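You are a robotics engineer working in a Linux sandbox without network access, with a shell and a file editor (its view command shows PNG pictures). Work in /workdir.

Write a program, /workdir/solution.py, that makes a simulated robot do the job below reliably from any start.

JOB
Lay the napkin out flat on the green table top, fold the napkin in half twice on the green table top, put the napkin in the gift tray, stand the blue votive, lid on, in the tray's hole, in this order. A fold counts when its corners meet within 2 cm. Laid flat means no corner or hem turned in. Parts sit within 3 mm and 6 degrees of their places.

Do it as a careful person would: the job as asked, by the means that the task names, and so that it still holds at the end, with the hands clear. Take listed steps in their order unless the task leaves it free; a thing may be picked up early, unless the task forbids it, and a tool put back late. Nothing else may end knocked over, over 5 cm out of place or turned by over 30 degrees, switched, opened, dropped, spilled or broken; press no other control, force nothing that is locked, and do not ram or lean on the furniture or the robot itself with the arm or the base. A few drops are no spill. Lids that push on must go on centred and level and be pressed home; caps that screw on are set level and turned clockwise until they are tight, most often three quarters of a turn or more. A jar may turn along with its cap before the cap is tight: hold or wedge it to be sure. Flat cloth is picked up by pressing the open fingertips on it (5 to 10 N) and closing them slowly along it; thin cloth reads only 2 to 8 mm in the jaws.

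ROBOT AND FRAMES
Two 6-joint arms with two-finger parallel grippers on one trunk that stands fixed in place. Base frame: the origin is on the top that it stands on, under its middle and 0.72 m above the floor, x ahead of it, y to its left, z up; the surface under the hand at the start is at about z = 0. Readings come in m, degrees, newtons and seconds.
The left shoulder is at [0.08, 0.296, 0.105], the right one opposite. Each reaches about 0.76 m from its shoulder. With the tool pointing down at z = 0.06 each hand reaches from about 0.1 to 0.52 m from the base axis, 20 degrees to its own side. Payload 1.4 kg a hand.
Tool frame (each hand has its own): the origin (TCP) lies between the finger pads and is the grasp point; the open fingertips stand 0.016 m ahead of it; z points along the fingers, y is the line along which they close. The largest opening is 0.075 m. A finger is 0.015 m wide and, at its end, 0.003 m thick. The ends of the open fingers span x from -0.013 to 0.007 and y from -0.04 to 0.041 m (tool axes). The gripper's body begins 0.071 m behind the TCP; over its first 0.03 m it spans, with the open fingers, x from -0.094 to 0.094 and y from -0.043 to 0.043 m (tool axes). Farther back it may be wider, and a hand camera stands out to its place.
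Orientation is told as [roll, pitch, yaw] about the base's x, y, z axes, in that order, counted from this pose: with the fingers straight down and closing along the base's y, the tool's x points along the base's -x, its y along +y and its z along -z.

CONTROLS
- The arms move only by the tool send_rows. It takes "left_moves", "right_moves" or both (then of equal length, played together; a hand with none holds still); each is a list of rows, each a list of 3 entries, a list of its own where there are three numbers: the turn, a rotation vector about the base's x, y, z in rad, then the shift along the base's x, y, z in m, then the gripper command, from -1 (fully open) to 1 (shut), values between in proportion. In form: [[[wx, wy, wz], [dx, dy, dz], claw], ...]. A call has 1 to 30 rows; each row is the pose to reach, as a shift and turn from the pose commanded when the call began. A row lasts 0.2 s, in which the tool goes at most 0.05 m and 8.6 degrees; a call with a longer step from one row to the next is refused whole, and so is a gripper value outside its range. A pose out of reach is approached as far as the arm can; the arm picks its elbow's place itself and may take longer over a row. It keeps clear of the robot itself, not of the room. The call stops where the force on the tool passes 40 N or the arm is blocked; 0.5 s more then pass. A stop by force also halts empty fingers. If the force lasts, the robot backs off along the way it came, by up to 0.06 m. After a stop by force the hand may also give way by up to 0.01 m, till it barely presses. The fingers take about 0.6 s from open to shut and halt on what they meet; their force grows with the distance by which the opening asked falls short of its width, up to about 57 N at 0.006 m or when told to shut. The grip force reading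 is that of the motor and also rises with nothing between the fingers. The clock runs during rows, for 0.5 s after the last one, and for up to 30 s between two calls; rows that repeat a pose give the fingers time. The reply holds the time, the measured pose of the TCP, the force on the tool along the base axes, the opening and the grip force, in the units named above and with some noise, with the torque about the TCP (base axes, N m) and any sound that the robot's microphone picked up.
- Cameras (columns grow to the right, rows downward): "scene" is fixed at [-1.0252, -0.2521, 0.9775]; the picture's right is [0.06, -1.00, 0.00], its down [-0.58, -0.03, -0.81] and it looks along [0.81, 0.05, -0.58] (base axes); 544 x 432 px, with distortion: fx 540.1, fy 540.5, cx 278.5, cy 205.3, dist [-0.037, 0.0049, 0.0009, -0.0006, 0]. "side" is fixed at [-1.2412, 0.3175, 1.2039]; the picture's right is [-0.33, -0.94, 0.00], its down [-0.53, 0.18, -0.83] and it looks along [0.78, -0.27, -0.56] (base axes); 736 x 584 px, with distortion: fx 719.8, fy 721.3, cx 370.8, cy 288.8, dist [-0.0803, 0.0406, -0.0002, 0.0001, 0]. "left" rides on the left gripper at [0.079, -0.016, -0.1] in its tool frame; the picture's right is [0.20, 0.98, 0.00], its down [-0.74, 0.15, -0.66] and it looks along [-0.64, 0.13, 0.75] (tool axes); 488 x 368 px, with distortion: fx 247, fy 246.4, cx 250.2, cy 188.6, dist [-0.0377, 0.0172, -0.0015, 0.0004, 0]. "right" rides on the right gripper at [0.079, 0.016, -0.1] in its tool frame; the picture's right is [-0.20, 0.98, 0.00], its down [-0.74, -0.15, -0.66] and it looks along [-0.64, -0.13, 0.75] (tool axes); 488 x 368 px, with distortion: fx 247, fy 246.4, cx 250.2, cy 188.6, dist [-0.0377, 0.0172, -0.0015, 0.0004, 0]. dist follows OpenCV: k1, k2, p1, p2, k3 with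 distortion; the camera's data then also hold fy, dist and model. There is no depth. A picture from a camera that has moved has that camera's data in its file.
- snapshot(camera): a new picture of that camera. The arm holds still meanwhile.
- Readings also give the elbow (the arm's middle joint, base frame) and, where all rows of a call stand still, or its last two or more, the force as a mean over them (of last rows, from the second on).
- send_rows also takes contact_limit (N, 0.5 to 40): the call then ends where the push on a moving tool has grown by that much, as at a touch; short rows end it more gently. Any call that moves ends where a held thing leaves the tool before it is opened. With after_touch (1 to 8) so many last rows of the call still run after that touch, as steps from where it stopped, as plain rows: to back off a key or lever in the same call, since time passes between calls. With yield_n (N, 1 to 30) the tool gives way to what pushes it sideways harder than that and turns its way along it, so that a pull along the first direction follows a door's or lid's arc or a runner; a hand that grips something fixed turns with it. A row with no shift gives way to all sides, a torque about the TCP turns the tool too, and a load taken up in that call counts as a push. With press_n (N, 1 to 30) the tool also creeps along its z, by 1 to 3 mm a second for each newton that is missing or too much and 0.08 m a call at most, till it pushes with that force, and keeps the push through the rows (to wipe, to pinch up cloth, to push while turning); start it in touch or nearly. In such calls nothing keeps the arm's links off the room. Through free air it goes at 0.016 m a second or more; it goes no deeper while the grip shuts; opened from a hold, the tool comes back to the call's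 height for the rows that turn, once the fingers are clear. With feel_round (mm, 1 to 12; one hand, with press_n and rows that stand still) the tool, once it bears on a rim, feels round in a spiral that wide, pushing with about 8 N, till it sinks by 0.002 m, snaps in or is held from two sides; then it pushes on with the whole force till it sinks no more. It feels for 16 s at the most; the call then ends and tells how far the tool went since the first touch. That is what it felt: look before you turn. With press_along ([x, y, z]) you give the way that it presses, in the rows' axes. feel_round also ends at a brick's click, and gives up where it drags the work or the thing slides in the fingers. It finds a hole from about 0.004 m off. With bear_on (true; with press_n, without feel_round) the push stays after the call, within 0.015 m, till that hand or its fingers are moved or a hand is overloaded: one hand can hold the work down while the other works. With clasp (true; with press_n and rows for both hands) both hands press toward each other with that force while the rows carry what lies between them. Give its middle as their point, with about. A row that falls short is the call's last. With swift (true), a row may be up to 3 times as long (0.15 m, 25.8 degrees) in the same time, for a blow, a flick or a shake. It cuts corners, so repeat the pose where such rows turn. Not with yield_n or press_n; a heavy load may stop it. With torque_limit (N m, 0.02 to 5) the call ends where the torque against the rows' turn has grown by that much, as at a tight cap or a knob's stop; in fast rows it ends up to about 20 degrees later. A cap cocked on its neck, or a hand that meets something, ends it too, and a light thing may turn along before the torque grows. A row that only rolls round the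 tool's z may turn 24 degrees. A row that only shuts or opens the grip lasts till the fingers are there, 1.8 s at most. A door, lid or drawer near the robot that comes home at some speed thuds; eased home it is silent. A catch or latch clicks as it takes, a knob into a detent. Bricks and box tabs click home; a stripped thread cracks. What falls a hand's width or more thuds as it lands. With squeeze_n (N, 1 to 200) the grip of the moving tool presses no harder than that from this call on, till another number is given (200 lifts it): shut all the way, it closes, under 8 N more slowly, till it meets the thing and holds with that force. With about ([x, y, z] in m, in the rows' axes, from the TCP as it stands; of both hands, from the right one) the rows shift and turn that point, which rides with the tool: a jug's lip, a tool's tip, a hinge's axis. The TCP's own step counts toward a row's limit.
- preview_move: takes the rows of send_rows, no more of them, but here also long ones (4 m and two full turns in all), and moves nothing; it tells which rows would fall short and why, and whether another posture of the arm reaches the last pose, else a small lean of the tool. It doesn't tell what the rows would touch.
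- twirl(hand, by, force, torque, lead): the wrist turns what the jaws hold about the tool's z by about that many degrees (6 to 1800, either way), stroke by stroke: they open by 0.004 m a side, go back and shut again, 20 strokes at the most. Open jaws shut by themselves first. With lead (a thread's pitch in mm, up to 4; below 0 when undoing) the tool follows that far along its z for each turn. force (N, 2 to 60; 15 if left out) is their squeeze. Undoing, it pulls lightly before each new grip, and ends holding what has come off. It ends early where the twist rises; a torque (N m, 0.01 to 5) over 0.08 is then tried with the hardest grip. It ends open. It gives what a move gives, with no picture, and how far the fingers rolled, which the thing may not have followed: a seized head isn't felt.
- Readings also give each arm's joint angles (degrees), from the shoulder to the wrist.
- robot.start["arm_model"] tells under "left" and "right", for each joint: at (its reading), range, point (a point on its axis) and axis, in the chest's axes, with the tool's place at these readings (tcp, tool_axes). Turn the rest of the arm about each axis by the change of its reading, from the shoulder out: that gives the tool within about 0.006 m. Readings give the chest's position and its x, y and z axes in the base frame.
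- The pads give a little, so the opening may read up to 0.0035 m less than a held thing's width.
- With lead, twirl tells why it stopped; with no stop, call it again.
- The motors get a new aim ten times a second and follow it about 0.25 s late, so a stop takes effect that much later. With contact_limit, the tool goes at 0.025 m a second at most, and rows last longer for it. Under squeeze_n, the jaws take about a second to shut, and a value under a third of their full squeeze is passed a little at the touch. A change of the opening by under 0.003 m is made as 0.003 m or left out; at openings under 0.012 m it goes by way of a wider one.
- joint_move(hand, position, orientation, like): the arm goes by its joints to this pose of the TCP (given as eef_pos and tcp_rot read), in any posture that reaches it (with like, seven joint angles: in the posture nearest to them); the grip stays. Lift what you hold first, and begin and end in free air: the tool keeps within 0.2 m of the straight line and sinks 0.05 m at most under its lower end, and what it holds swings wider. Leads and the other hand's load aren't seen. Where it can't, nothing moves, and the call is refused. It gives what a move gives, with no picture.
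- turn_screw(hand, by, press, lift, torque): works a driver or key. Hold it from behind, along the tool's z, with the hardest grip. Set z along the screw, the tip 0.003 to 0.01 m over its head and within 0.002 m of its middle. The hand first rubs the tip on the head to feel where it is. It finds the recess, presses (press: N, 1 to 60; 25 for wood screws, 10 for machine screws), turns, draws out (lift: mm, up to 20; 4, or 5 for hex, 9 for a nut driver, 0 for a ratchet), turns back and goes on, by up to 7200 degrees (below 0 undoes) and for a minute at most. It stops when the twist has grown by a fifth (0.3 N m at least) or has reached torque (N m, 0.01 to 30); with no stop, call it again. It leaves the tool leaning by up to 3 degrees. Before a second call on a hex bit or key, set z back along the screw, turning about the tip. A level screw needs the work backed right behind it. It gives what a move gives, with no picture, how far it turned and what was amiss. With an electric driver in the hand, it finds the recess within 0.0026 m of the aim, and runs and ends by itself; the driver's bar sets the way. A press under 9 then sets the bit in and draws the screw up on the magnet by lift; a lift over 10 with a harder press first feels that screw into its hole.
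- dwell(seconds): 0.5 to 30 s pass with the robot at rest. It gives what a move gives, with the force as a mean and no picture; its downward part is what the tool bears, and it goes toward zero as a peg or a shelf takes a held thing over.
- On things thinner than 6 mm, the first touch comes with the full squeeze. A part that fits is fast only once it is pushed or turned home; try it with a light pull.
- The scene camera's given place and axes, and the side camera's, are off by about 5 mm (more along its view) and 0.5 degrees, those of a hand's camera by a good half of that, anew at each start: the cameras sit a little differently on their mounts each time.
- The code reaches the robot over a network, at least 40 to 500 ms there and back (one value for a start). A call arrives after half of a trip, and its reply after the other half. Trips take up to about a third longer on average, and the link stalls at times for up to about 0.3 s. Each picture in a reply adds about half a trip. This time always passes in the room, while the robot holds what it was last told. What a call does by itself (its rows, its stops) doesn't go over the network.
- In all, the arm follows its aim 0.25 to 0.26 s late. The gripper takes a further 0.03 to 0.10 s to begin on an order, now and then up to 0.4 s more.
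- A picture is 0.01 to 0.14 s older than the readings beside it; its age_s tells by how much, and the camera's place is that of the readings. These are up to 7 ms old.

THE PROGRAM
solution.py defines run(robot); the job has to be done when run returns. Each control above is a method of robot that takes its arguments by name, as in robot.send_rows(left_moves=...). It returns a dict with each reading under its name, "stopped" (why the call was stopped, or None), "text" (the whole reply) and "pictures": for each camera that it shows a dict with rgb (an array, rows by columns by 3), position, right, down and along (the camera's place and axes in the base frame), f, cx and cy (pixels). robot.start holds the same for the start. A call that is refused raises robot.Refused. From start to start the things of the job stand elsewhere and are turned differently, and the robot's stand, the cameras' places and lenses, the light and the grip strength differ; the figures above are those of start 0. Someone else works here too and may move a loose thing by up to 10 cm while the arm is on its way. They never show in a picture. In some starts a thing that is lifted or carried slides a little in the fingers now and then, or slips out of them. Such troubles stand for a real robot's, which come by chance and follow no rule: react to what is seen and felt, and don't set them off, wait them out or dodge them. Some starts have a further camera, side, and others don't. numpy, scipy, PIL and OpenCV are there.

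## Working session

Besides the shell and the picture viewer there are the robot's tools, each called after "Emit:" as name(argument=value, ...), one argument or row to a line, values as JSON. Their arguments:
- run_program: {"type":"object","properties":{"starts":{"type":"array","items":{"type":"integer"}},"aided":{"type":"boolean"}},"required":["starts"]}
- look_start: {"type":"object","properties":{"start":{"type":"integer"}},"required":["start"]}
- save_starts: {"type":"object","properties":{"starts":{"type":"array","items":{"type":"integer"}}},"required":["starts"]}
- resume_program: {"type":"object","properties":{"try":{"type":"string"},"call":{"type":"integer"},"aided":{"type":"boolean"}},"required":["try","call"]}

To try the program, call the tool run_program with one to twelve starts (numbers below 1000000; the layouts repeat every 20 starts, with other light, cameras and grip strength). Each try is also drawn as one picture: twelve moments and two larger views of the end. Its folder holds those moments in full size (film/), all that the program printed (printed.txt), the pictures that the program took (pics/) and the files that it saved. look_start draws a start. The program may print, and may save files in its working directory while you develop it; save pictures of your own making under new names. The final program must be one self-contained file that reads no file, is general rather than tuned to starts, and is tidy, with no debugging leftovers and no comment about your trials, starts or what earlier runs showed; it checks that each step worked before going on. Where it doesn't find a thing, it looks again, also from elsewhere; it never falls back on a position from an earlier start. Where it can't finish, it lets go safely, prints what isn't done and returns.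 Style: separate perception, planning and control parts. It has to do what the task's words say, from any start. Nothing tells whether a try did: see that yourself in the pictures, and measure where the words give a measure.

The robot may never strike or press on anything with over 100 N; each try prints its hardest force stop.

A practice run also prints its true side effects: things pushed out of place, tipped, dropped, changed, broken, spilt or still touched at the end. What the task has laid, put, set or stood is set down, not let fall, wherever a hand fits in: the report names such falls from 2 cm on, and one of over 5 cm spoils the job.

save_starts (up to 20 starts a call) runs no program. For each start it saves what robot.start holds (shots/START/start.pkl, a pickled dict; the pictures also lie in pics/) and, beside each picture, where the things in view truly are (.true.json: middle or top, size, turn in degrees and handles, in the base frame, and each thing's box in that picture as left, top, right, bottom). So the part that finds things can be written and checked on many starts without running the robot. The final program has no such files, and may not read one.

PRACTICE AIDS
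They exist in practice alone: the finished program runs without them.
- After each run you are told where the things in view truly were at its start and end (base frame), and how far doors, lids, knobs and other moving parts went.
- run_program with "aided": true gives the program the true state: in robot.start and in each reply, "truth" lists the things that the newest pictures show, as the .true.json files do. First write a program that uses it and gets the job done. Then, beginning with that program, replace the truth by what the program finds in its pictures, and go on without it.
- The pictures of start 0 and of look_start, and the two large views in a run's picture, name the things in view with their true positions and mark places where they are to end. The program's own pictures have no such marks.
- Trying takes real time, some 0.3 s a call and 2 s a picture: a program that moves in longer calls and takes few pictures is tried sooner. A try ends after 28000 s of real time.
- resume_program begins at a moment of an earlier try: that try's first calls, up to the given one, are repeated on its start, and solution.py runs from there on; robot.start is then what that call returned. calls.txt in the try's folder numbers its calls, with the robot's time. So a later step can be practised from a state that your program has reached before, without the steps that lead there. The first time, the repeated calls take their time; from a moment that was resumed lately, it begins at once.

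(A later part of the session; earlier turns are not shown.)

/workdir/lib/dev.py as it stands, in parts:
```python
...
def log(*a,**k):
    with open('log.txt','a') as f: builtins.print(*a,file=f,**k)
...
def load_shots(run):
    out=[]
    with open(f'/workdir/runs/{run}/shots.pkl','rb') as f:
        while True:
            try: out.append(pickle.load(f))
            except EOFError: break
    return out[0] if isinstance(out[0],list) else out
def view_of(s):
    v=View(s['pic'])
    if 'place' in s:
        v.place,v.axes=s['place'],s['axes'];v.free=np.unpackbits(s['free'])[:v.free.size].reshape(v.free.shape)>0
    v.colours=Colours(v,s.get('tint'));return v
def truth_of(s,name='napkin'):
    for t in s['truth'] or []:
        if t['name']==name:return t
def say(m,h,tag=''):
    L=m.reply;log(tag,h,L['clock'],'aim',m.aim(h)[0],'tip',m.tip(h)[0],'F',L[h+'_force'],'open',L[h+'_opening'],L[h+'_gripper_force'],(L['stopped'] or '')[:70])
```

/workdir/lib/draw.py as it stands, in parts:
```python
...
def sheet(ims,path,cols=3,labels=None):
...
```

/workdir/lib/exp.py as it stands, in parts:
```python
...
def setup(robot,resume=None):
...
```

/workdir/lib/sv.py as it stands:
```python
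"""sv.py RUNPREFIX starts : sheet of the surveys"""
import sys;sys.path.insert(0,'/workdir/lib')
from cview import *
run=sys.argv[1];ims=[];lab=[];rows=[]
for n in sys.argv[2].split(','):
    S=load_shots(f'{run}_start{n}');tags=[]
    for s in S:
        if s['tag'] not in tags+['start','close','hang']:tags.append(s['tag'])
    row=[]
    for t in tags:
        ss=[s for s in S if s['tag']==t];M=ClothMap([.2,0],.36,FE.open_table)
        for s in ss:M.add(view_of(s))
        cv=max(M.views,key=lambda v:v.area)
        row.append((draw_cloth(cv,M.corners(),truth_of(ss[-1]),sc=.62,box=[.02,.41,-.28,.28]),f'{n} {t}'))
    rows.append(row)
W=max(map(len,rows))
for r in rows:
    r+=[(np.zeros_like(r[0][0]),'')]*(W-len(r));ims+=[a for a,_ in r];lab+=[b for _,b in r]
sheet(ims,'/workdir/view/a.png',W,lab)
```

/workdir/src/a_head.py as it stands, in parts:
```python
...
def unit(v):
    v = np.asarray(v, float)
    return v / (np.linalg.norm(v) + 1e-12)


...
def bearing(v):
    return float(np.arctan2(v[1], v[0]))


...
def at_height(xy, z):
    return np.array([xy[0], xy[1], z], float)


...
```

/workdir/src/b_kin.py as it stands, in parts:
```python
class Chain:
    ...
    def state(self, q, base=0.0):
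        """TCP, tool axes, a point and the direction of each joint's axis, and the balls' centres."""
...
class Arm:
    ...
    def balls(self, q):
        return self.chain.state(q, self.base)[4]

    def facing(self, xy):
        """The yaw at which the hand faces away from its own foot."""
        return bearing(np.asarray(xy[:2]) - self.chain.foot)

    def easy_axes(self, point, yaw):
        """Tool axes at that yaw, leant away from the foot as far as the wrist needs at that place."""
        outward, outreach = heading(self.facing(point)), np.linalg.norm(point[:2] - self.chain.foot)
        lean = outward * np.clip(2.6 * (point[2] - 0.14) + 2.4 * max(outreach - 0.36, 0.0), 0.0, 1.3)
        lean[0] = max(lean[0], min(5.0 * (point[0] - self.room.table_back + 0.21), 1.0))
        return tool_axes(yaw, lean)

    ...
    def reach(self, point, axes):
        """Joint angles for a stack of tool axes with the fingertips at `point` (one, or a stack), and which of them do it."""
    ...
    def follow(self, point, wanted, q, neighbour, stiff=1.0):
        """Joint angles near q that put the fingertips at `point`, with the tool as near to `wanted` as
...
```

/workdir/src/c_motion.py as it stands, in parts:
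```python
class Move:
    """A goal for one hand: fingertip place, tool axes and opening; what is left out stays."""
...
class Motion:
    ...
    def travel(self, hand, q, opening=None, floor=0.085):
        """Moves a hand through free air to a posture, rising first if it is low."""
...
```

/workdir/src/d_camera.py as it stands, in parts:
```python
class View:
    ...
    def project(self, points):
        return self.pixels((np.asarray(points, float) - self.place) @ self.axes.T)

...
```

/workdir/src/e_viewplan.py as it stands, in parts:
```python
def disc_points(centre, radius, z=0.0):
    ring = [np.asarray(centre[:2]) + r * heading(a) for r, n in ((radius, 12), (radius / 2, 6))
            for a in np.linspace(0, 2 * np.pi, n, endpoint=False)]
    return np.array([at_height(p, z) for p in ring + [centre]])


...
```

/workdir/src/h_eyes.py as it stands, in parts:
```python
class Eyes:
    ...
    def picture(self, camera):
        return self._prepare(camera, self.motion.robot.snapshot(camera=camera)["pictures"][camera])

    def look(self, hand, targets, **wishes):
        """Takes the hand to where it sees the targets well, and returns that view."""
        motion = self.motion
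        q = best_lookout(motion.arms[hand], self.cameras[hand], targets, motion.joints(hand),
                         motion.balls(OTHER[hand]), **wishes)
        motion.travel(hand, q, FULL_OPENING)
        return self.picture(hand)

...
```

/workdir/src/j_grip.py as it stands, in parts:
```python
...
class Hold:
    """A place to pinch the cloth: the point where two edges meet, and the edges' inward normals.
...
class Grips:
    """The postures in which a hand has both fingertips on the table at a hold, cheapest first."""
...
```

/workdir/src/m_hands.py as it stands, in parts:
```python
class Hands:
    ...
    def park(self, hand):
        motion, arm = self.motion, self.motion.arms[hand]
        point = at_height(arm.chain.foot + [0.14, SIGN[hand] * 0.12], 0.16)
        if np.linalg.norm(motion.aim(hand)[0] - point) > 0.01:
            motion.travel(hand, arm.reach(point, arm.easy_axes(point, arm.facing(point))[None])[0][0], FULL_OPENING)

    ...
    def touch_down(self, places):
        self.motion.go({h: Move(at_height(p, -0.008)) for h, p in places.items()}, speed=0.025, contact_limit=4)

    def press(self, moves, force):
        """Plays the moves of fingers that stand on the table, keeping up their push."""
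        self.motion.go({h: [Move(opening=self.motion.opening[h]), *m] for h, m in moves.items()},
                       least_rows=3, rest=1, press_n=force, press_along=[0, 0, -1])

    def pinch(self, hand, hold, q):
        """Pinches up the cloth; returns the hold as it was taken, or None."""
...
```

```bash
cd /workdir && for k in 0 1 2 3 4 5; do echo "== $k"; cut -c1-210 runs/013_start$k/log.txt; done; python lib/sv.py 013 0,1,2,3,4,5
```

```text
== 0
SURVEY s0 14.2 views 2 area 0.26 fill 0.71 [0.127 0.255] 0.21 0.60O1:None 0.60O0:None 0.43O0:1
SPREAD promise 0.60 width 0.191-0.300 edge 0.06 cost 0.67
   close right [2.3 0.5] 0.63
   touch {'right': 8.2}
  pinch right 23.6 [ 0.072 -0.127] lean 16 rel 82 tip [ 0.114 -0.139  0.007] 0.0034 OK
   close left [ -5.3 -19.9] 0.05
   touch {'left': 4.4}
  pinch left 37.2 [0.14  0.051] lean -8 rel 5 tip [ 0.155 -0.005  0.004] 0.0022 OK
   stretch False [ 0.003  0.206 -0.003] [1.3, -2.5, 1.6] [0.7, 1.5, 1.7]
   touch {'left': 4.2, 'right': 11.3}
 spread done True 56.6
SURVEY s1 69.4 views 3 area 0.45 fill 0.61 [0.242 0.276] 0.4 0.71O1:1 0.13O1:2 0.04O1:0
SPREAD promise 0.62 width 0.220-0.220 edge 0.37 cost 3.73
   close left [0. 0.] None
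   touch {'left': 3.8}
  pinch left 83.7 [0.101 0.154] lean -16 rel -25 tip [0.109 0.108 0.003] 0.0025 OK
   close right [-0.5 -7.2] 0.63
   touch {'right': 6.2}
  pinch right 95.2 [0.275 0.018] lean -0 rel -53 tip [0.233 0.021 0.005] 0.0018 OK
   touch {'right': 7.7, 'left': 11.5}
 spread done True 112.4
SURVEY s2 127.1 views 2 area 0.57 fill 0.74 [0.302 0.225] 0.5 0.64O1:1 0.09W0:0 0.08W1:2 0.04W1:3
SPREAD promise 0.57 width 0.260-0.260 edge 0.06 cost 3.53
   close left [0. 0.] None
   touch {'left': 8.2}
  pinch left 139.0 [ 0.105 -0.114] lean -45 rel -38 tip [ 0.15  -0.103  0.006] 0.002 OK
   close right [ -5.5 -12.5] 0.69
   touch {'right': 10.4}
  pinch right 151.9 [ 0.365 -0.106] lean 31 rel 76 tip [ 0.33  -0.088  0.009] 0.002 OK
   touch {'left': 9.4, 'right': 8.2}
 spread done True 169.7
SURVEY s3 183.8 views 2 area 0.74 fill 0.87 [0.251 0.302] 0.65 0.29O0:None 0.14O0:1 0.10W0:0
SPREAD promise 0.38 width 0.260-0.260 edge 0.06 cost 0.34
   close right [0. 0.] None
   touch {'right': 7.5}
  pinch right 193.8 [ 0.087 -0.108] lean 8 rel 39 tip [ 0.096 -0.062  0.007] 0.0022 OK
   close left [-1.4  2.3] 0.31
   touch {'left': 3.4}
  pinch left 206.5 [0.074 0.153] lean -0 rel 4 tip [0.111 0.137 0.003] 0.0021 OK
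   touch {'left': 5.2, 'right': 8.6}
 spread done True 221.9
SURVEY s4 238.8 views 3 area 0.67 fill 0.80 [0.25  0.302] 0.59 0.40O1:1 0.31W1:None 0.17W0:0
FLAT False
== 1
SURVEY s0 17.1 views 3 area 0.23 fill 0.60 [0.128 0.265] 0.2 0.87O1:2 0.53O0:1
SPREAD promise 0.60 width 0.197-0.300 edge 0.06 cost 0.95
   close right [ 4.8 -9.4] 0.86
   touch {'right': 6.3}
  pinch right 26.6 [ 0.044 -0.106] lean -16 rel -29 tip [ 0.085 -0.135  0.005] 0.0011 OK
   close left [-2.5 13.4] 0.42
   touch {'left': 5.9}
  pinch left 38.5 [0.211 0.   ] lean -16 rel -50 tip [0.171 0.028 0.005] 0.0043 OK
   stretch False [-0.006  0.224 -0.001] [1.0, -0.5, 2.6] [0.0, 0.5, 0.3]
   touch {'left': 8.5, 'right': 7.6}
 spread done True 59.2
SURVEY s1 70.5 views 3 area 0.52 fill 0.72 [0.221 0.29 ] 0.45 0.96W0:3 0.96W1:None
SPREAD promise 0.87 width 0.271-0.300 edge 0.37 cost 2.95
   close right [-0.5 -1.4] 0.98
   touch {'right': 4.6}
  pinch right 82.5 [ 0.311 -0.063] lean -16 rel -44 tip [ 0.281 -0.033  0.004] 0.0016 OK
   close left [15.6  6.8] 0.36
   touch {'left': 3.5}
  pinch left 91.4 [0.163 0.165] lean -0 rel 42 tip [0.189 0.133 0.003] 0.0019 OK
   stretch False [ 0.009  0.2   -0.002] [-0.4, -0.5, 2.2] [0.4, 1.0, 1.6]
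   touch {'right': 5.5, 'left': 7.9}
 spread done True 106.9
SURVEY s2 121.7 views 2 area 0.95 fill 0.85 [0.307 0.324] 0.84 0.92O0:1 0.50W0:3 0.45O1:2
SPREAD promise 0.94 width 0.300-0.300 edge 0.06 cost 2.63
   close left [5.4 8.8] 0.49
   touch {'left': 12.0}
  pinch left 133.6 [ 0.08  -0.157] lean -38 rel 21 tip [ 0.102 -0.107  0.009] 0.0014 OK
   close right [ 5.6 -6.5] 0.69
   touch {'right': 10.6}
  pinch right 145.7 [ 0.372 -0.132] lean 31 rel 58 tip [ 0.334 -0.127  0.011] 0.0 FAIL
 spread done False 151.8
SURVEY s3 168.8 views 2 area 0.94 fill 0.86 [0.308 0.318] 0.83 0.94O0:1 0.64O1:2 0.53W0:3
SPREAD promise 1.06 width 0.300-0.300 edge 0.37 cost 6.43
   close left [-0.6  2.2] 0.08
   touch {'left': 7.7}
  pinch left 180.9 [ 0.382 -0.12 ] lean -45 rel -67 tip [ 0.363 -0.09   0.004] 0.0016 OK
   close right [  2.4 -14.7] 0.95
   touch {'right': 4.7}
  pinch right 189.4 [ 0.082 -0.149] lean -0 rel -6 tip [ 0.11  -0.129  0.005] 0.0022 OK
   touch {'right': 9.1, 'left': 6.1}
 spread done True 204.5
SURVEY s4 221.4 views 3 area 0.93 fill 0.87 [0.316 0.305] 0.79 0.87O0:1 0.86W0:3 0.52O1:2
FLAT False
== 2
SURVEY s0 12.7 views 2 area 0.24 fill 0.69 [0.124 0.255] 0.21 0.83O1:None 0.37O0:1 0.35O0:None
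SPREAD promise 0.55 width 0.207-0.300 edge 0.06 cost 0.58
   close right [ 1.9 -2.8] 0.63
   touch {'right': 5.5}
  pinch right 20.1 [ 0.078 -0.116] lean 8 rel 62 tip [ 0.111 -0.097  0.006] 0.0023 OK
   close left [ 9.2 -0.6] 0.12
   touch {'left': 6.7}
  pinch left 28.4 [0.059 0.089] lean 8 rel -74 tip [0.111 0.078 0.006] 0.0028 OK
   stretch False [ 0.01   0.205 -0.004] [0.4, -1.0, 1.4] [0.5, 1.4, 1.2]
   touch {'left': 5.1, 'right': 8.7}
 spread done True 45.0
SURVEY s1 54.9 views 2 area 0.41 fill 0.62 [0.225 0.265] 0.36 0.82O1:1 0.53O1:0 0.52O1:2 0.41O0:None 0.23O0:None
SPREAD promise 0.68 width 0.260-0.260 edge 0.37 cost 3.20
   close left [2.2 1.8] 0.86
   touch {'left': 4.3}
  pinch left 63.4 [0.257 0.027] lean -0 rel 40 tip [0.22  0.01  0.003] 0.0017 OK
   close right [0. 0.] None
   touch {'right': 5.0}
  pinch right 71.4 [ 0.068 -0.152] lean -0 rel -1 tip [ 0.092 -0.11   0.005] 0.008 OK
   touch {'right': 4.7, 'left': 8.3}
 spread done True 85.7
SURVEY s2 100.5 views 3 area 0.83 fill 0.84 [0.317 0.279] 0.73 0.98W1:3 0.62O1:1 0.56W0:None 0.42O1:None 0.41W0:None
SPREAD promise 0.97 width 0.300-0.300 edge 0.06 cost 4.06
   close right [0. 0.] 0.41
   touch {'right': 7.3}
  pinch right 111.2 [0.083 0.136] lean -8 rel -71 tip [0.1   0.102 0.006] 0.0014 OK
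   close left [2.1 1.2] 0.45
   touch {'left': 5.9}
  pinch left 120.0 [0.375 0.138] lean -45 rel 15 tip [0.372 0.089 0.004] 0.0016 OK
   ! send_rows 121.6  ['right hand out of reach, approached as far as the arm can: row 5 (row 5: the arm would meet the other arm; short by 0.013 m and 4.0 degrees)']
   go: fell short {'left': array([0.34 , 0.106, 0.074]), 'right': array([0.108, 0.071, 0.077])}
 spread done False 142.8
SURVEY s3 154.9 views 2 area 0.78 fill 0.88 [0.284 0.278] 0.68 0.98W1:3 0.33W0:None 0.02W0:1 0.02W1:0
SPREAD promise 0.78 width 0.260-0.260 edge 0.06 cost 0.61
   close right [1.9 4.6] 0.97
   touch {'right': 4.2}
  pinch right 162.8 [ 0.094 -0.136] lean -8 rel -19 tip [ 0.131 -0.107  0.003] 0.0017 OK
   close left [0. 0.] None
   touch {'left': 5.9}
  pinch left 171.2 [0.114 0.124] lean 8 rel 28 tip [0.113 0.077 0.006] 0.0025 OK
   touch {'left': 8.1, 'right': 8.1}
 spread done True 184.4
SURVEY s4 196.9 views 3 area 0.83 fill 0.89 [0.292 0.284] 0.73 0.39W1:3 0.21O0:None 0.07O1:1
FLAT False
== 3
SURVEY s0 13.2 views 2 area 0.27 fill 0.67 [0.136 0.265] 0.24 0.85O1:None 0.66W0:3
STREAK right 0.85
   close right [6.5 5.6] 0.94
   touch {'right': 4.0}
  pinch right 24.1 [ 0.11  -0.082] lean 0 rel 42 tip [ 0.153 -0.099  0.004] 0.0022 OK
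   touch {'right': 3.6}
 streak done True 44.6
SURVEY s1 54.2 views 4 area 0.29 fill 0.68 [0.136 0.276] 0.26 0.95W1:0 0.24W1:None 0.24W0:None 0.21O1:None 0.06O0:2
SPREAD promise 0.83 width 0.300-0.300 edge 0.37 cost 4.67
   close right [8.4 1.4] 0.4
   touch {'right': 1.3}
  pinch right 63.2 [ 0.237 -0.362] lean -8 rel -58 tip [ 0.263 -0.319  0.001] 0.0022 OK
   close left [0. 0.] 0.95
   touch {'left': 7.6}
  pinch left 73.9 [ 0.378 -0.123] lean -45 rel 17 tip [ 0.38  -0.172  0.005] 0.0076 OK
   touch {'right': 8.0, 'left': 3.6}
 spread done True 88.7
SURVEY s2 96.4 views 1 area 0.37 fill 0.63 [0.204 0.258] 0.32 0.35O1:0 0.21W0:None
SPREAD promise 0.41 width 0.260-0.260 edge 0.06 cost 1.65
   close left [3.2 1.7] 0.59
   touch {'left': 3.7}
  pinch left 106.1 [0.338 0.128] lean -31 rel -27 tip [0.343 0.081 0.002] 0.0 FAIL
 spread done False 108.7
SURVEY s3 112.6 views 1 area 0.38 fill 0.64 [0.257 0.207] 0.32 0.50O1:0 0.20W0:None
SPREAD promise 0.37 width 0.253-0.300 edge 0.06 cost 2.99
   close left [3.9 2.9] 0.72
   touch {'left': 3.6}
  pinch left 122.5 [0.347 0.117] lean -38 rel -33 tip [0.354 0.07  0.003] 0.0 FAIL
 spread done False 125.5
SURVEY s4 129.6 views 1 area 0.37 fill 0.64 [0.257 0.203] 0.32 0.46O1:0 0.22W0:None
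FLAT False
== 4
SURVEY s0 15.0 views 2 area 0.26 fill 0.71 [0.129 0.25 ] 0.22 0.48O0:None 0.41O0:None 0.37O0:1
SPREAD promise 0.27 width 0.187-0.300 edge 0.06 cost 0.70
   close right [ 5.4 -5.4] 0.88
   touch {'right': 6.7}
  pinch right 25.6 [ 0.078 -0.126] lean 8 rel 53 tip [ 0.115 -0.109  0.007] 0.0022 OK
   close left [16.2 -4.5] 0.07
   touch {'left': 8.1}
  pinch left 36.4 [0.054 0.059] lean 16 rel -77 tip [0.111 0.048 0.007] 0.0048 OK
   stretch False [ 0.01   0.207 -0.006] [1.0, -1.5, 2.2] [-0.1, 2.4, -0.3]
   touch {'left': 5.0, 'right': 8.6}
 spread done True 56.2
SURVEY s1 66.9 views 2 area 0.44 fill 0.65 [0.232 0.259] 0.37 0.64O1:1 0.44O0:0 0.24O1:2
SPREAD promise 0.66 width 0.300-0.300 edge 0.06 cost 0.57
   close left [0.5 5.7] 0.79
   touch {'left': 5.3}
  pinch left 78.0 [0.098 0.147] lean -0 rel -24 tip [0.077 0.116 0.005] 0.0082 OK
   close right [2.9 4.4] 0.3
   ! send_rows 83.5  ["right hand out of reach, approached as far as the arm can: row 4 (row 4: the arm would meet the robot's body; short by 0.01 m and 0.0 degrees)"]
   touch {'right': 8.1}
  pinch right 88.3 [ 0.055 -0.12 ] lean 8 rel -74 tip [ 0.09  -0.145  0.006] 0.0018 OK
   touch {'left': 6.6, 'right': 7.9}
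 spread done True 105.8
SURVEY s2 122.0 views 3 area 0.47 fill 0.54 [0.234 0.33 ] 0.41 0.60O1:1 0.52O1:None 0.32O1:None 0.26W0:0
SPREAD promise 0.78 width 0.300-0.300 edge 0.06 cost 1.52
   close right [3.  1.3] 0.45
   touch {'right': 10.9}
  pinch right 133.2 [0.064 0.146] lean -31 rel 42 tip [0.108 0.155 0.009] 0.0018 OK
   close left [-0.5  2.9] 0.75
   touch {'left': 3.0}
  pinch left 146.4 [0.315 0.03 ] lean -8 rel -54 tip [0.277 0.045 0.002] 0.0016 OK
   touch {'left': 4.3, 'right': 8.8}
 spread done True 164.6
SURVEY s3 180.7 views 4 area 1.03 fill 0.93 [0.315 0.314] 0.9 0.99O1:1 0.91W1:3 0.33O0:None 0.02W1:0
SPREAD promise 1.02 width 0.300-0.300 edge 0.06 cost 1.84
   close right [ 4.5 -1.1] 0.97
   touch {'right': 8.6}
  pinch right 192.3 [0.056 0.152] lean -0 rel -14 tip [0.085 0.114 0.008] 0.0018 OK
   close left [ 4.4 -6.5] 0.52
   touch {'left': 5.8}
  pinch left 203.3 [0.354 0.154] lean -38 rel -9 tip [0.336 0.107 0.004] 0.0016 OK
   touch {'left': 7.4, 'right': 7.8}
 spread done True 221.3
SURVEY s4 233.3 views 2 area 1.02 fill 0.92 [0.312 0.318] 0.89 0.93O1:1 0.55W1:3 0.52O0:None 0.28W0:0
FLAT False
== 5
SURVEY s0 13.9 views 2 area 0.26 fill 0.72 [0.113 0.288] 0.21 0.36O1:None 0.32O0:None 0.31O1:None 0.12O0:1
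SPREAD promise 0.72 width 0.300-0.300 edge 0.06 cost 0.35
   close right None None
  pinch right 18.7 [ 0.203 -0.236] lean -0 rel 79 tip [ 0.202 -0.204  0.09 ] 0.075 FAIL
 spread done False 18.7
SURVEY s1 25.9 views 2 area 0.26 fill 0.74 [0.115 0.272] 0.21 0.39O1:None 0.37O0:None 0.15O1:1
STREAK right 0.39
   close right [-5.2  0.3] 0.06
   touch {'right': 3.3}
  pinch right 36.1 [0.195 0.041] lean 0 rel -46 tip [0.148 0.037 0.002] 0.002 OK
   touch {'right': 1.5}
 streak done True 51.0
SURVEY s2 57.3 views 2 area 0.33 fill 0.58 [0.141 0.358] 0.3 0.35O1:2 0.21W1:None
SPREAD promise 0.43 width 0.260-0.260 edge 0.06 cost 1.01
   close right [0. 0.] None
   touch {'right': 5.6}
  pinch right 65.3 [ 0.105 -0.226] lean 16 rel 28 tip [ 0.107 -0.179  0.004] 0.0017 OK
   close left [ 2.5 -3.1] 0.89
   touch {'left': 4.4}
  pinch left 76.8 [0.119 0.035] lean -16 rel 30 tip [0.157 0.003 0.003] 0.0017 OK
   touch {'left': 5.5, 'right': 8.1}
 spread done True 91.9
SURVEY s3 104.6 views 2 area 0.56 fill 0.64 [0.288 0.269] 0.49 0.84O0:1 0.78O1:2 0.33O1:None
SPREAD promise 1.25 width 0.300-0.300 edge 0.37 cost 4.70
   close left [2.8 1.2] 0.73
   touch {'left': 6.5}
  pinch left 113.5 [0.065 0.11 ] lean 16 rel 2 tip [0.095 0.075 0.005] 0.0003 FAIL
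 spread done False 121.4
SURVEY s4 135.1 views 3 area 0.54 fill 0.67 [0.283 0.255] 0.49 0.87O0:1 0.72O1:2
FLAT False
```

View /workdir/view/a.png

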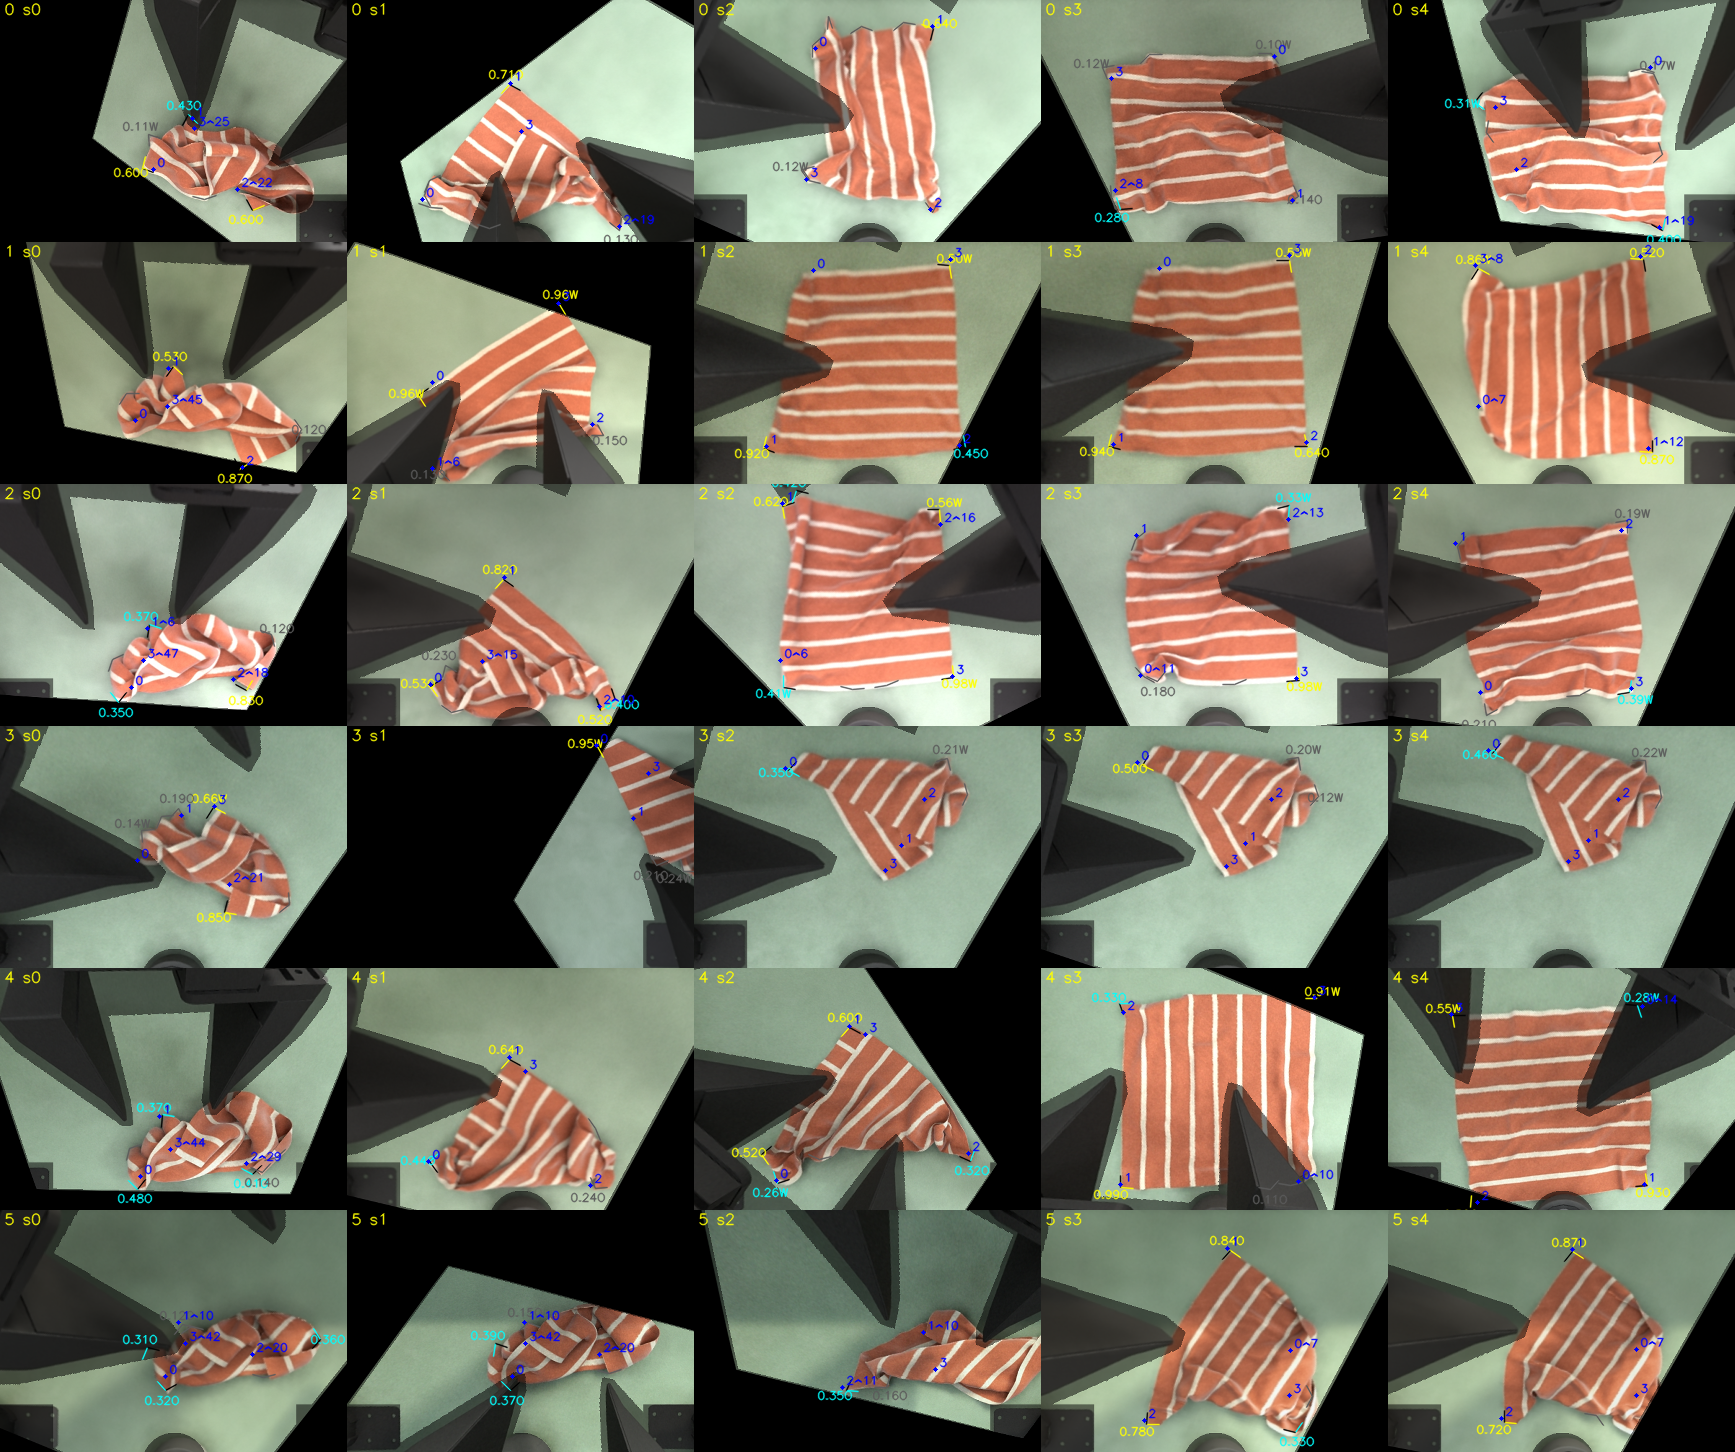

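```bash
cd /workdir && cat > /tmp/w/v1.py <<'E'
import sys;sys.path.insert(0,'/workdir/lib')
from cview import *
ims=[];lab=[]
for run,tags in (('013_start4',['s3','s4']),('013_start1',['s2','s4']),('013_start2',['s4'])):
    S=load_shots(run)
    for i,s in enumerate(S):
        if s['tag'] in tags: ims.append(s['pic']['rgb']);lab.append(f"{run[-1]} {s['tag']} {i} {s['cam']}")
sheet(ims[:12],'/workdir/view/a.png',4,lab[:12])
E
python /tmp/w/v1.py; cat runs/013_start4/calls.txt | sed -n 70,97p | cut -c1-150
```

```text
70 170.8 s snapshot
71 173.3 s send_rows
72 173.8 s snapshot
73 176.7 s send_rows
74 177.2 s snapshot
75 180.7 s send_rows
76 181.1 s snapshot
77 185.2 s send_rows
78 185.6 s snapshot
79 187.7 s send_rows
80 189.1 s send_rows
81 192.3 s send_rows
82 196.2 s send_rows
83 196.7 s snapshot
84 198.7 s send_rows
85 200.2 s send_rows
86 203.3 s send_rows
87 208.7 s send_rows
88 211.7 s send_rows
89 215.1 s send_rows
90 216.7 s send_rows
91 219.7 s send_rows
92 221.3 s send_rows
93 224.8 s send_rows
94 229.7 s send_rows
95 230.2 s snapshot
96 233.3 s send_rows
97 233.9 s snapshot
```

View /workdir/view/a.png

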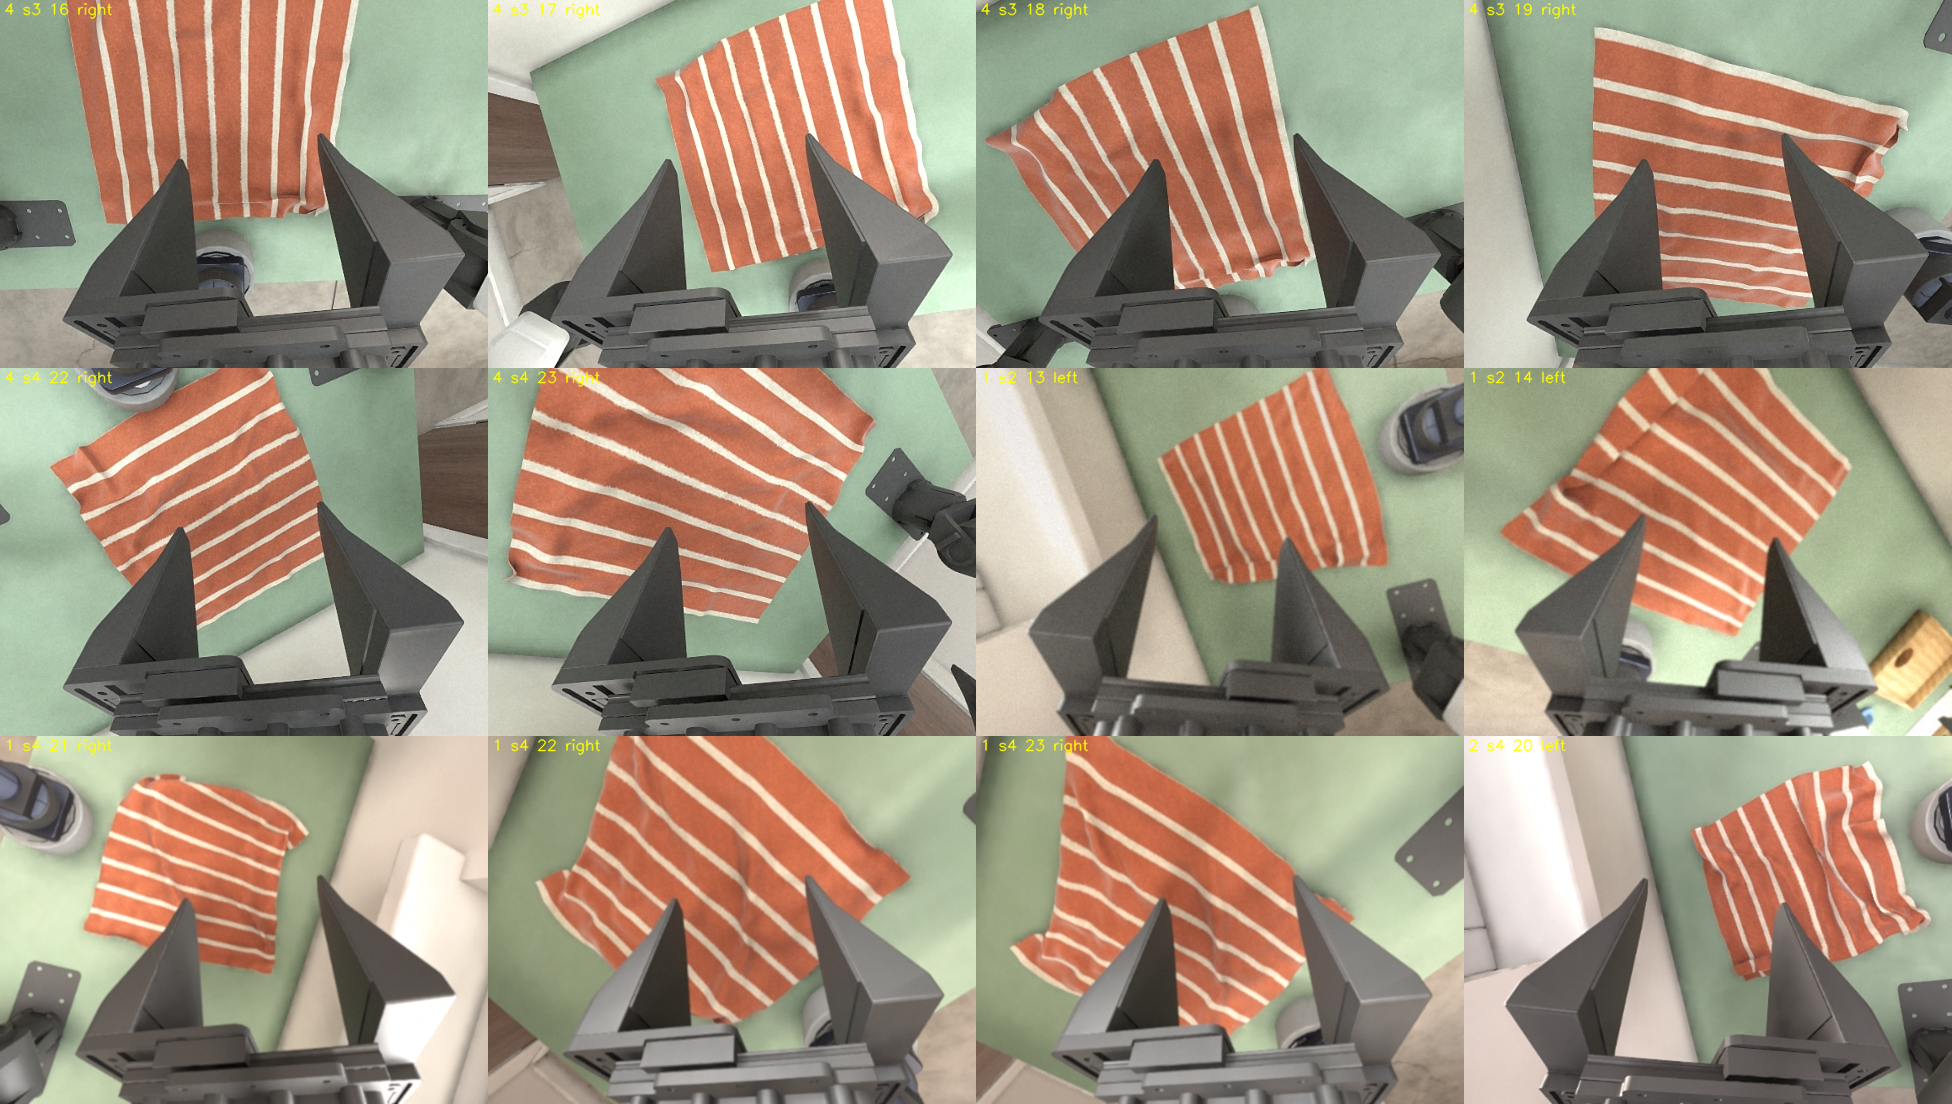

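```bash
cd /workdir
cat > lib/x.py <<'E'
"""helpers for single experiments"""
from exp import *
def nap(e,cam='scene'):
    e.picture(cam);T=e.nap();P=np.array(T['own_corners']);log('TRUTH',e.tag,e.motion.reply['clock'],T['lies_open'],(1000*P).round().astype(int).tolist());return P
def drag(J,strokes,force=3,yaws=None):
    m,H=J.motion,J.hands
    for h,(a,b) in strokes.items():
        p=at_height(a,.05);arm=m.arms[h];ax=arm.easy_axes(p,arm.facing(p) if yaws is None else yaws[h])
        q,_=arm.follow(p+UP*.04,ax,arm.reach(p,ax[None])[0][0],m.balls(OTHER[h]));m.travel(h,q,0.0,floor=.06)
    m.go({h:Move(at_height(a,.014)) for h,(a,b) in strokes.items()},speed=.12)
    H.touch_down({h:a for h,(a,b) in strokes.items()})
    H.press({h:[Move(at_height(b,m.aim(h)[0][2]))] for h,(a,b) in strokes.items()},force)
    for h in strokes:say(m,h,'dragged')
    m.go({h:Move(m.aim(h)[0]+UP*.06) for h in strokes},speed=.12)
def view(J,tag,h,c,r):
    J.eyes.tag=tag;J.eyes.look(h,disc_points(c,r));T=J.eyes.nap();P=np.array(T['own_corners']);log('TRUTH',tag,J.motion.reply['clock'],T['lies_open'],(1000*P).round().astype(int).tolist());return P
E
cat > solution.py <<'E'
import sys; sys.path.insert(0,'/workdir/lib')
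from x import *
def run(robot):
    J=setup(robot,'013_start4');m,e,H=J.motion,J.eyes,J.hands
    log(e.nap());P=np.array(e.nap()['own_corners'])[:,:2]
    ideal=P[1]+P[3]-P[2];inw=unit(P[2]-ideal);log(P,ideal)
    view(J,'a',Rr,P[0],.07)
    a=P[0]+.012*inw
    drag(J,{Rr:(a,a+(ideal-P[0])-.008*inw)})
    view(J,'a',Rr,P[0],.07)
    P=view(J,'a',Rr,P.mean(0),.2)[:,:2]
    H.park(Rr)
    inw=unit(P[0]-P[2]);a=P[2]+.015*inw
    drag(J,{L:(a,a-.015*inw)})
    view(J,'a',L,P[2],.07)
    P=view(J,'a',L,P.mean(0),.2)
E
```

```text
(no output)
```

Emit:
resume_program(
  try="013_start4",
  call=76,
  aided=true,
)

```text
start 4: the program ran to its end; ended at 230 s after 21 calls; force stops 0; side effects: none; picture: runs/014_start4/film.png
truly, at the start (base frame, m): napkin middle [0.128, -0.039, 0.018], its own corners [[0.075, 0.053, 0.001], [0.171, 0.023, 0.004], [0.099, -0.104, 0.029], [0.119, 0.004, 0.044]], 22% lying open; green table top top [0.199, -0.32, 0.0], turned 90.0 degrees; gift tray top [0.21, -0.707, 0.005], turned 90.0 degrees; votive candle middle [0.012, -0.444, 0.027], turned 179.0 degrees; votive lid middle [0.015, -0.761, 0.015], turned 158.0 degrees; gift tray middle [0.21, -0.67, 0.014], turned -90.0 degrees; door lever middle [0.472, 0.561, 0.301], turned to -0.0 degrees (shut 0.0, open 40.0)
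truly, at the end (base frame, m): napkin middle [0.219, -0.005, 0.003], its own corners [[0.071, -0.152, 0.009], [0.065, 0.146, 0.001], [0.352, 0.15, 0.001], [0.367, -0.16, 0.004]], 92% lying open; green table top top [0.199, -0.32, 0.0], turned 90.0 degrees; gift tray top [0.21, -0.707, 0.005], turned 90.0 degrees; votive candle middle [0.012, -0.444, 0.027], turned 179.0 degrees; votive lid middle [0.015, -0.761, 0.015], turned 158.0 degrees; gift tray middle [0.21, -0.67, 0.014], turned -90.0 degrees
truly, parts that move: door lever turns from 0 (shut) to 40 (open) degrees: -0 at the start, -0 to -0 on the way, -0 at the end
```

```bash
cd /workdir && cat > lib/last.py <<'E'
"""last.py [n] [cols] : log and pictures of the last n runs"""
import sys,glob,os;sys.path.insert(0,'/workdir/lib')
from cview import *
runs=sorted(os.listdir('/workdir/runs'))[-int(sys.argv[1]) if len(sys.argv)>1 else -1:];ims=[];lab=[]
for r in runs:
    print('==',r);print(''.join(l[:200].rstrip('\n')+'\n' for l in open(f'/workdir/runs/{r}/log.txt')),end='')
    for i,s in enumerate(load_shots(r)):
        if s['cam'] in HANDS and s['tag'] not in('close','start'):ims.append(cv2.resize(s['pic']['rgb'][:310,20:470],None,fx=.85,fy=.85,interpolation=cv2.INTER_AREA));lab.append(f"{r[:3]} {i} {s['tag']} {s['cam'][0]}")
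sheet(ims,'/workdir/view/a.png',int(sys.argv[2]) if len(sys.argv)>2 else 4,lab)
E
python lib/last.py
```

```text
== 014_start4
{'name': 'napkin', 'centre': [0.214, -0.003, 0.003], 'corners': [[0.061, 0.152, 0.001], [0.079, -0.148, 0.009], [0.362, -0.16, 0.004], [0.351, 0.148, 0.001]], 'top_z': 0.019, 'own_corners': [[0.07, -0
[[ 0.07  -0.132]
 [ 0.061  0.152]
 [ 0.34   0.148]
 [ 0.362 -0.16 ]] [ 0.083 -0.156]
TRUTH a 185.3 0.9 [[70, -132, 10], [61, 152, 1], [340, 148, 1], [362, -160, 4]]
   touch {'right': 6.8}
dragged right 195.4 aim [ 0.084 -0.151  0.008] tip [ 0.084 -0.151  0.008] F [0.2, -0.2, 4.5] open 0.0 41.4 
TRUTH a 200.6 0.9 [[79, -164, 7], [55, 137, 1], [340, 148, 1], [363, -160, 4]]
TRUTH a 204.9 0.9 [[79, -164, 7], [55, 137, 1], [340, 148, 1], [363, -160, 4]]
   touch {'left': 5.2}
dragged left 219.5 aim [0.343 0.145 0.005] tip [0.343 0.145 0.005] F [-0.3, -2.0, 3.5] open 0.0 41.6 
TRUTH a 226.5 0.92 [[71, -152, 9], [65, 146, 1], [352, 150, 1], [367, -160, 4]]
TRUTH a 229.5 0.92 [[71, -152, 9], [65, 146, 1], [352, 150, 1], [367, -160, 4]]
```

View /workdir/view/a.png

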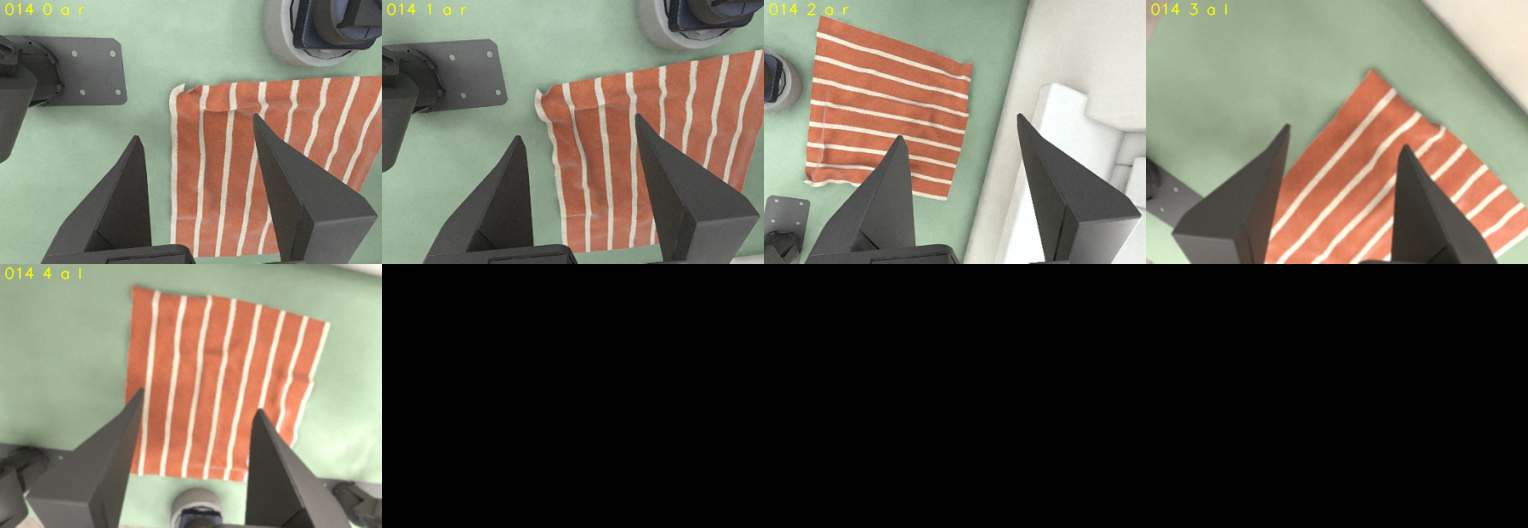

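```bash
cd /workdir && cat > /tmp/w/v2.py <<'E'
import sys;sys.path.insert(0,'/workdir/lib')
from cview import *
ims=[];lab=[]
def crop(s,p,r=55,k=4):
    v=view_of(s);u=v.project(p).round().astype(int);im=cv2.copyMakeBorder(s['pic']['rgb'],r,r,r,r,0)
    return cv2.resize(im[u[1]:u[1]+2*r,u[0]:u[0]+2*r],None,fx=k,fy=k,interpolation=cv2.INTER_CUBIC)
S=load_shots('014_start4')
for i,c in((0,0),(1,0),(3,2)):
    ims.append(crop(S[i],np.array(truth_of(S[i])['own_corners'][c])));lab.append(str(i))
S=load_shots('013_start4')
ims.append(crop(S[19],np.array(truth_of(S[19])['own_corners'][0])));lab.append('013 19')
sheet(ims,'/workdir/view/a.png',4,lab)
print(truth_of(S[19]))
E
python /tmp/w/v2.py; sed -n 1,40p runs/013_start4/calls.txt | head -3
```

```text
{'name': 'napkin', 'centre': [0.214, -0.003, 0.003], 'corners': [[0.061, 0.152, 0.001], [0.079, -0.148, 0.009], [0.362, -0.16, 0.004], [0.351, 0.148, 0.001]], 'top_z': 0.019, 'own_corners': [[0.07, -0.132, 0.01], [0.061, 0.152, 0.001], [0.34, 0.148, 0.001], [0.362, -0.16, 0.004]], 'lies_open': 0.9}
1 2.2 s send_rows
2 5.7 s send_rows
3 6.1 s snapshot
```

View /workdir/view/a.png

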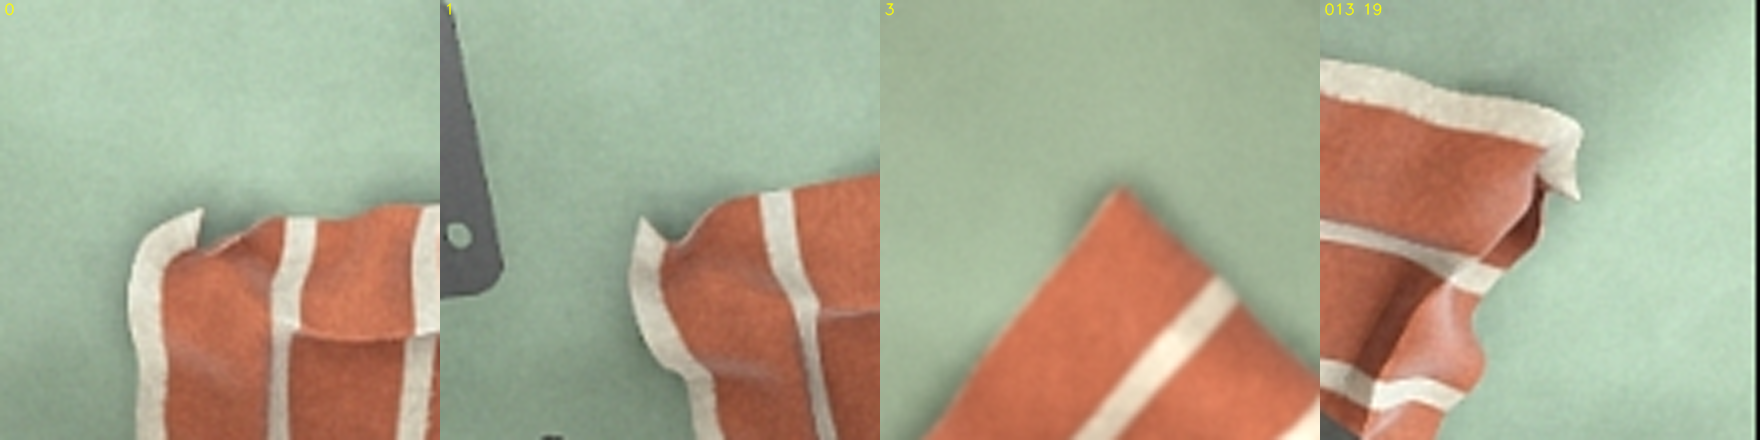

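```bash
cd /workdir && cp runs/013_start4/calib.pkl runs/014_start4/ && cat >> lib/x.py <<'E'
def grip_at(J,h,hold,yaw):
    g=Grips(J.motion.arms[h],hold,np.array([yaw]),None);return g.q[0]
def corner_hold(P,i,margin=.01):
    inw=unit(unit(P[(i+1)%4]-P[i])+unit(P[(i-1)%4]-P[i]));return Hold(P[i],bearing(inw),0,margin)
def shot(J,tag,*hs):
    J.eyes.tag=tag
    for h in hs:J.eyes.picture(h)
    T=J.eyes.nap();P=np.array(T['own_corners']);log('TRUTH',tag,J.motion.reply['clock'],T['lies_open'],(1000*P).round().astype(int).tolist());J.eyes.tag='close';return P
E
cat > solution.py <<'E'
import sys; sys.path.insert(0,'/workdir/lib')
from x import *
def run(robot):
    J=setup(robot,'013_start4');m,e,H=J.motion,J.eyes,J.hands;e.tag='close'
    P=np.array(e.nap()['own_corners'])[:,:2]
    near={L:1,Rr:0};far={L:2,Rr:3};yaws={L:R(-90),Rr:R(0)}
    for h in (L,Rr):
        hold=corner_hold(P,near[h],.008);H.pinch(h,hold,grip_at(J,h,hold,yaws[h]))
    p={h:m.aim(h)[0] for h in HANDS};back={L:.044,Rr:.02}
    end={h:at_height(p[h][:2]+P[far[h]]-P[near[h]]-[back[h]+(p[h][0]-P[near[h]][0]),0],.022) for h in HANDS};log(p,end)
    def at(s,z):return {h:Move(at_height(p[h]+(end[h]-p[h])*s,z),None) for h in HANDS}
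    def thru(*st,**o):return m.go({h:[s[h] for s in st] for h in HANDS},**o)
    thru(at(.08,.04),at(.4,.1),at(.55,.1),speed=.15);shot(J,'top',L,Rr)
    thru(at(.9,.05),at(1,.022),speed=.15);shot(J,'end',L,Rr)
    for h in HANDS:say(m,h)
    m.go({h:Move(opening=.05) for h in HANDS},least_rows=3);shot(J,'open',L,Rr)
    m.go({h:Move(m.aim(h)[0]+[-.02,0,.07]) for h in HANDS});shot(J,'up',L,Rr)
E
```

```text
(no output)
```

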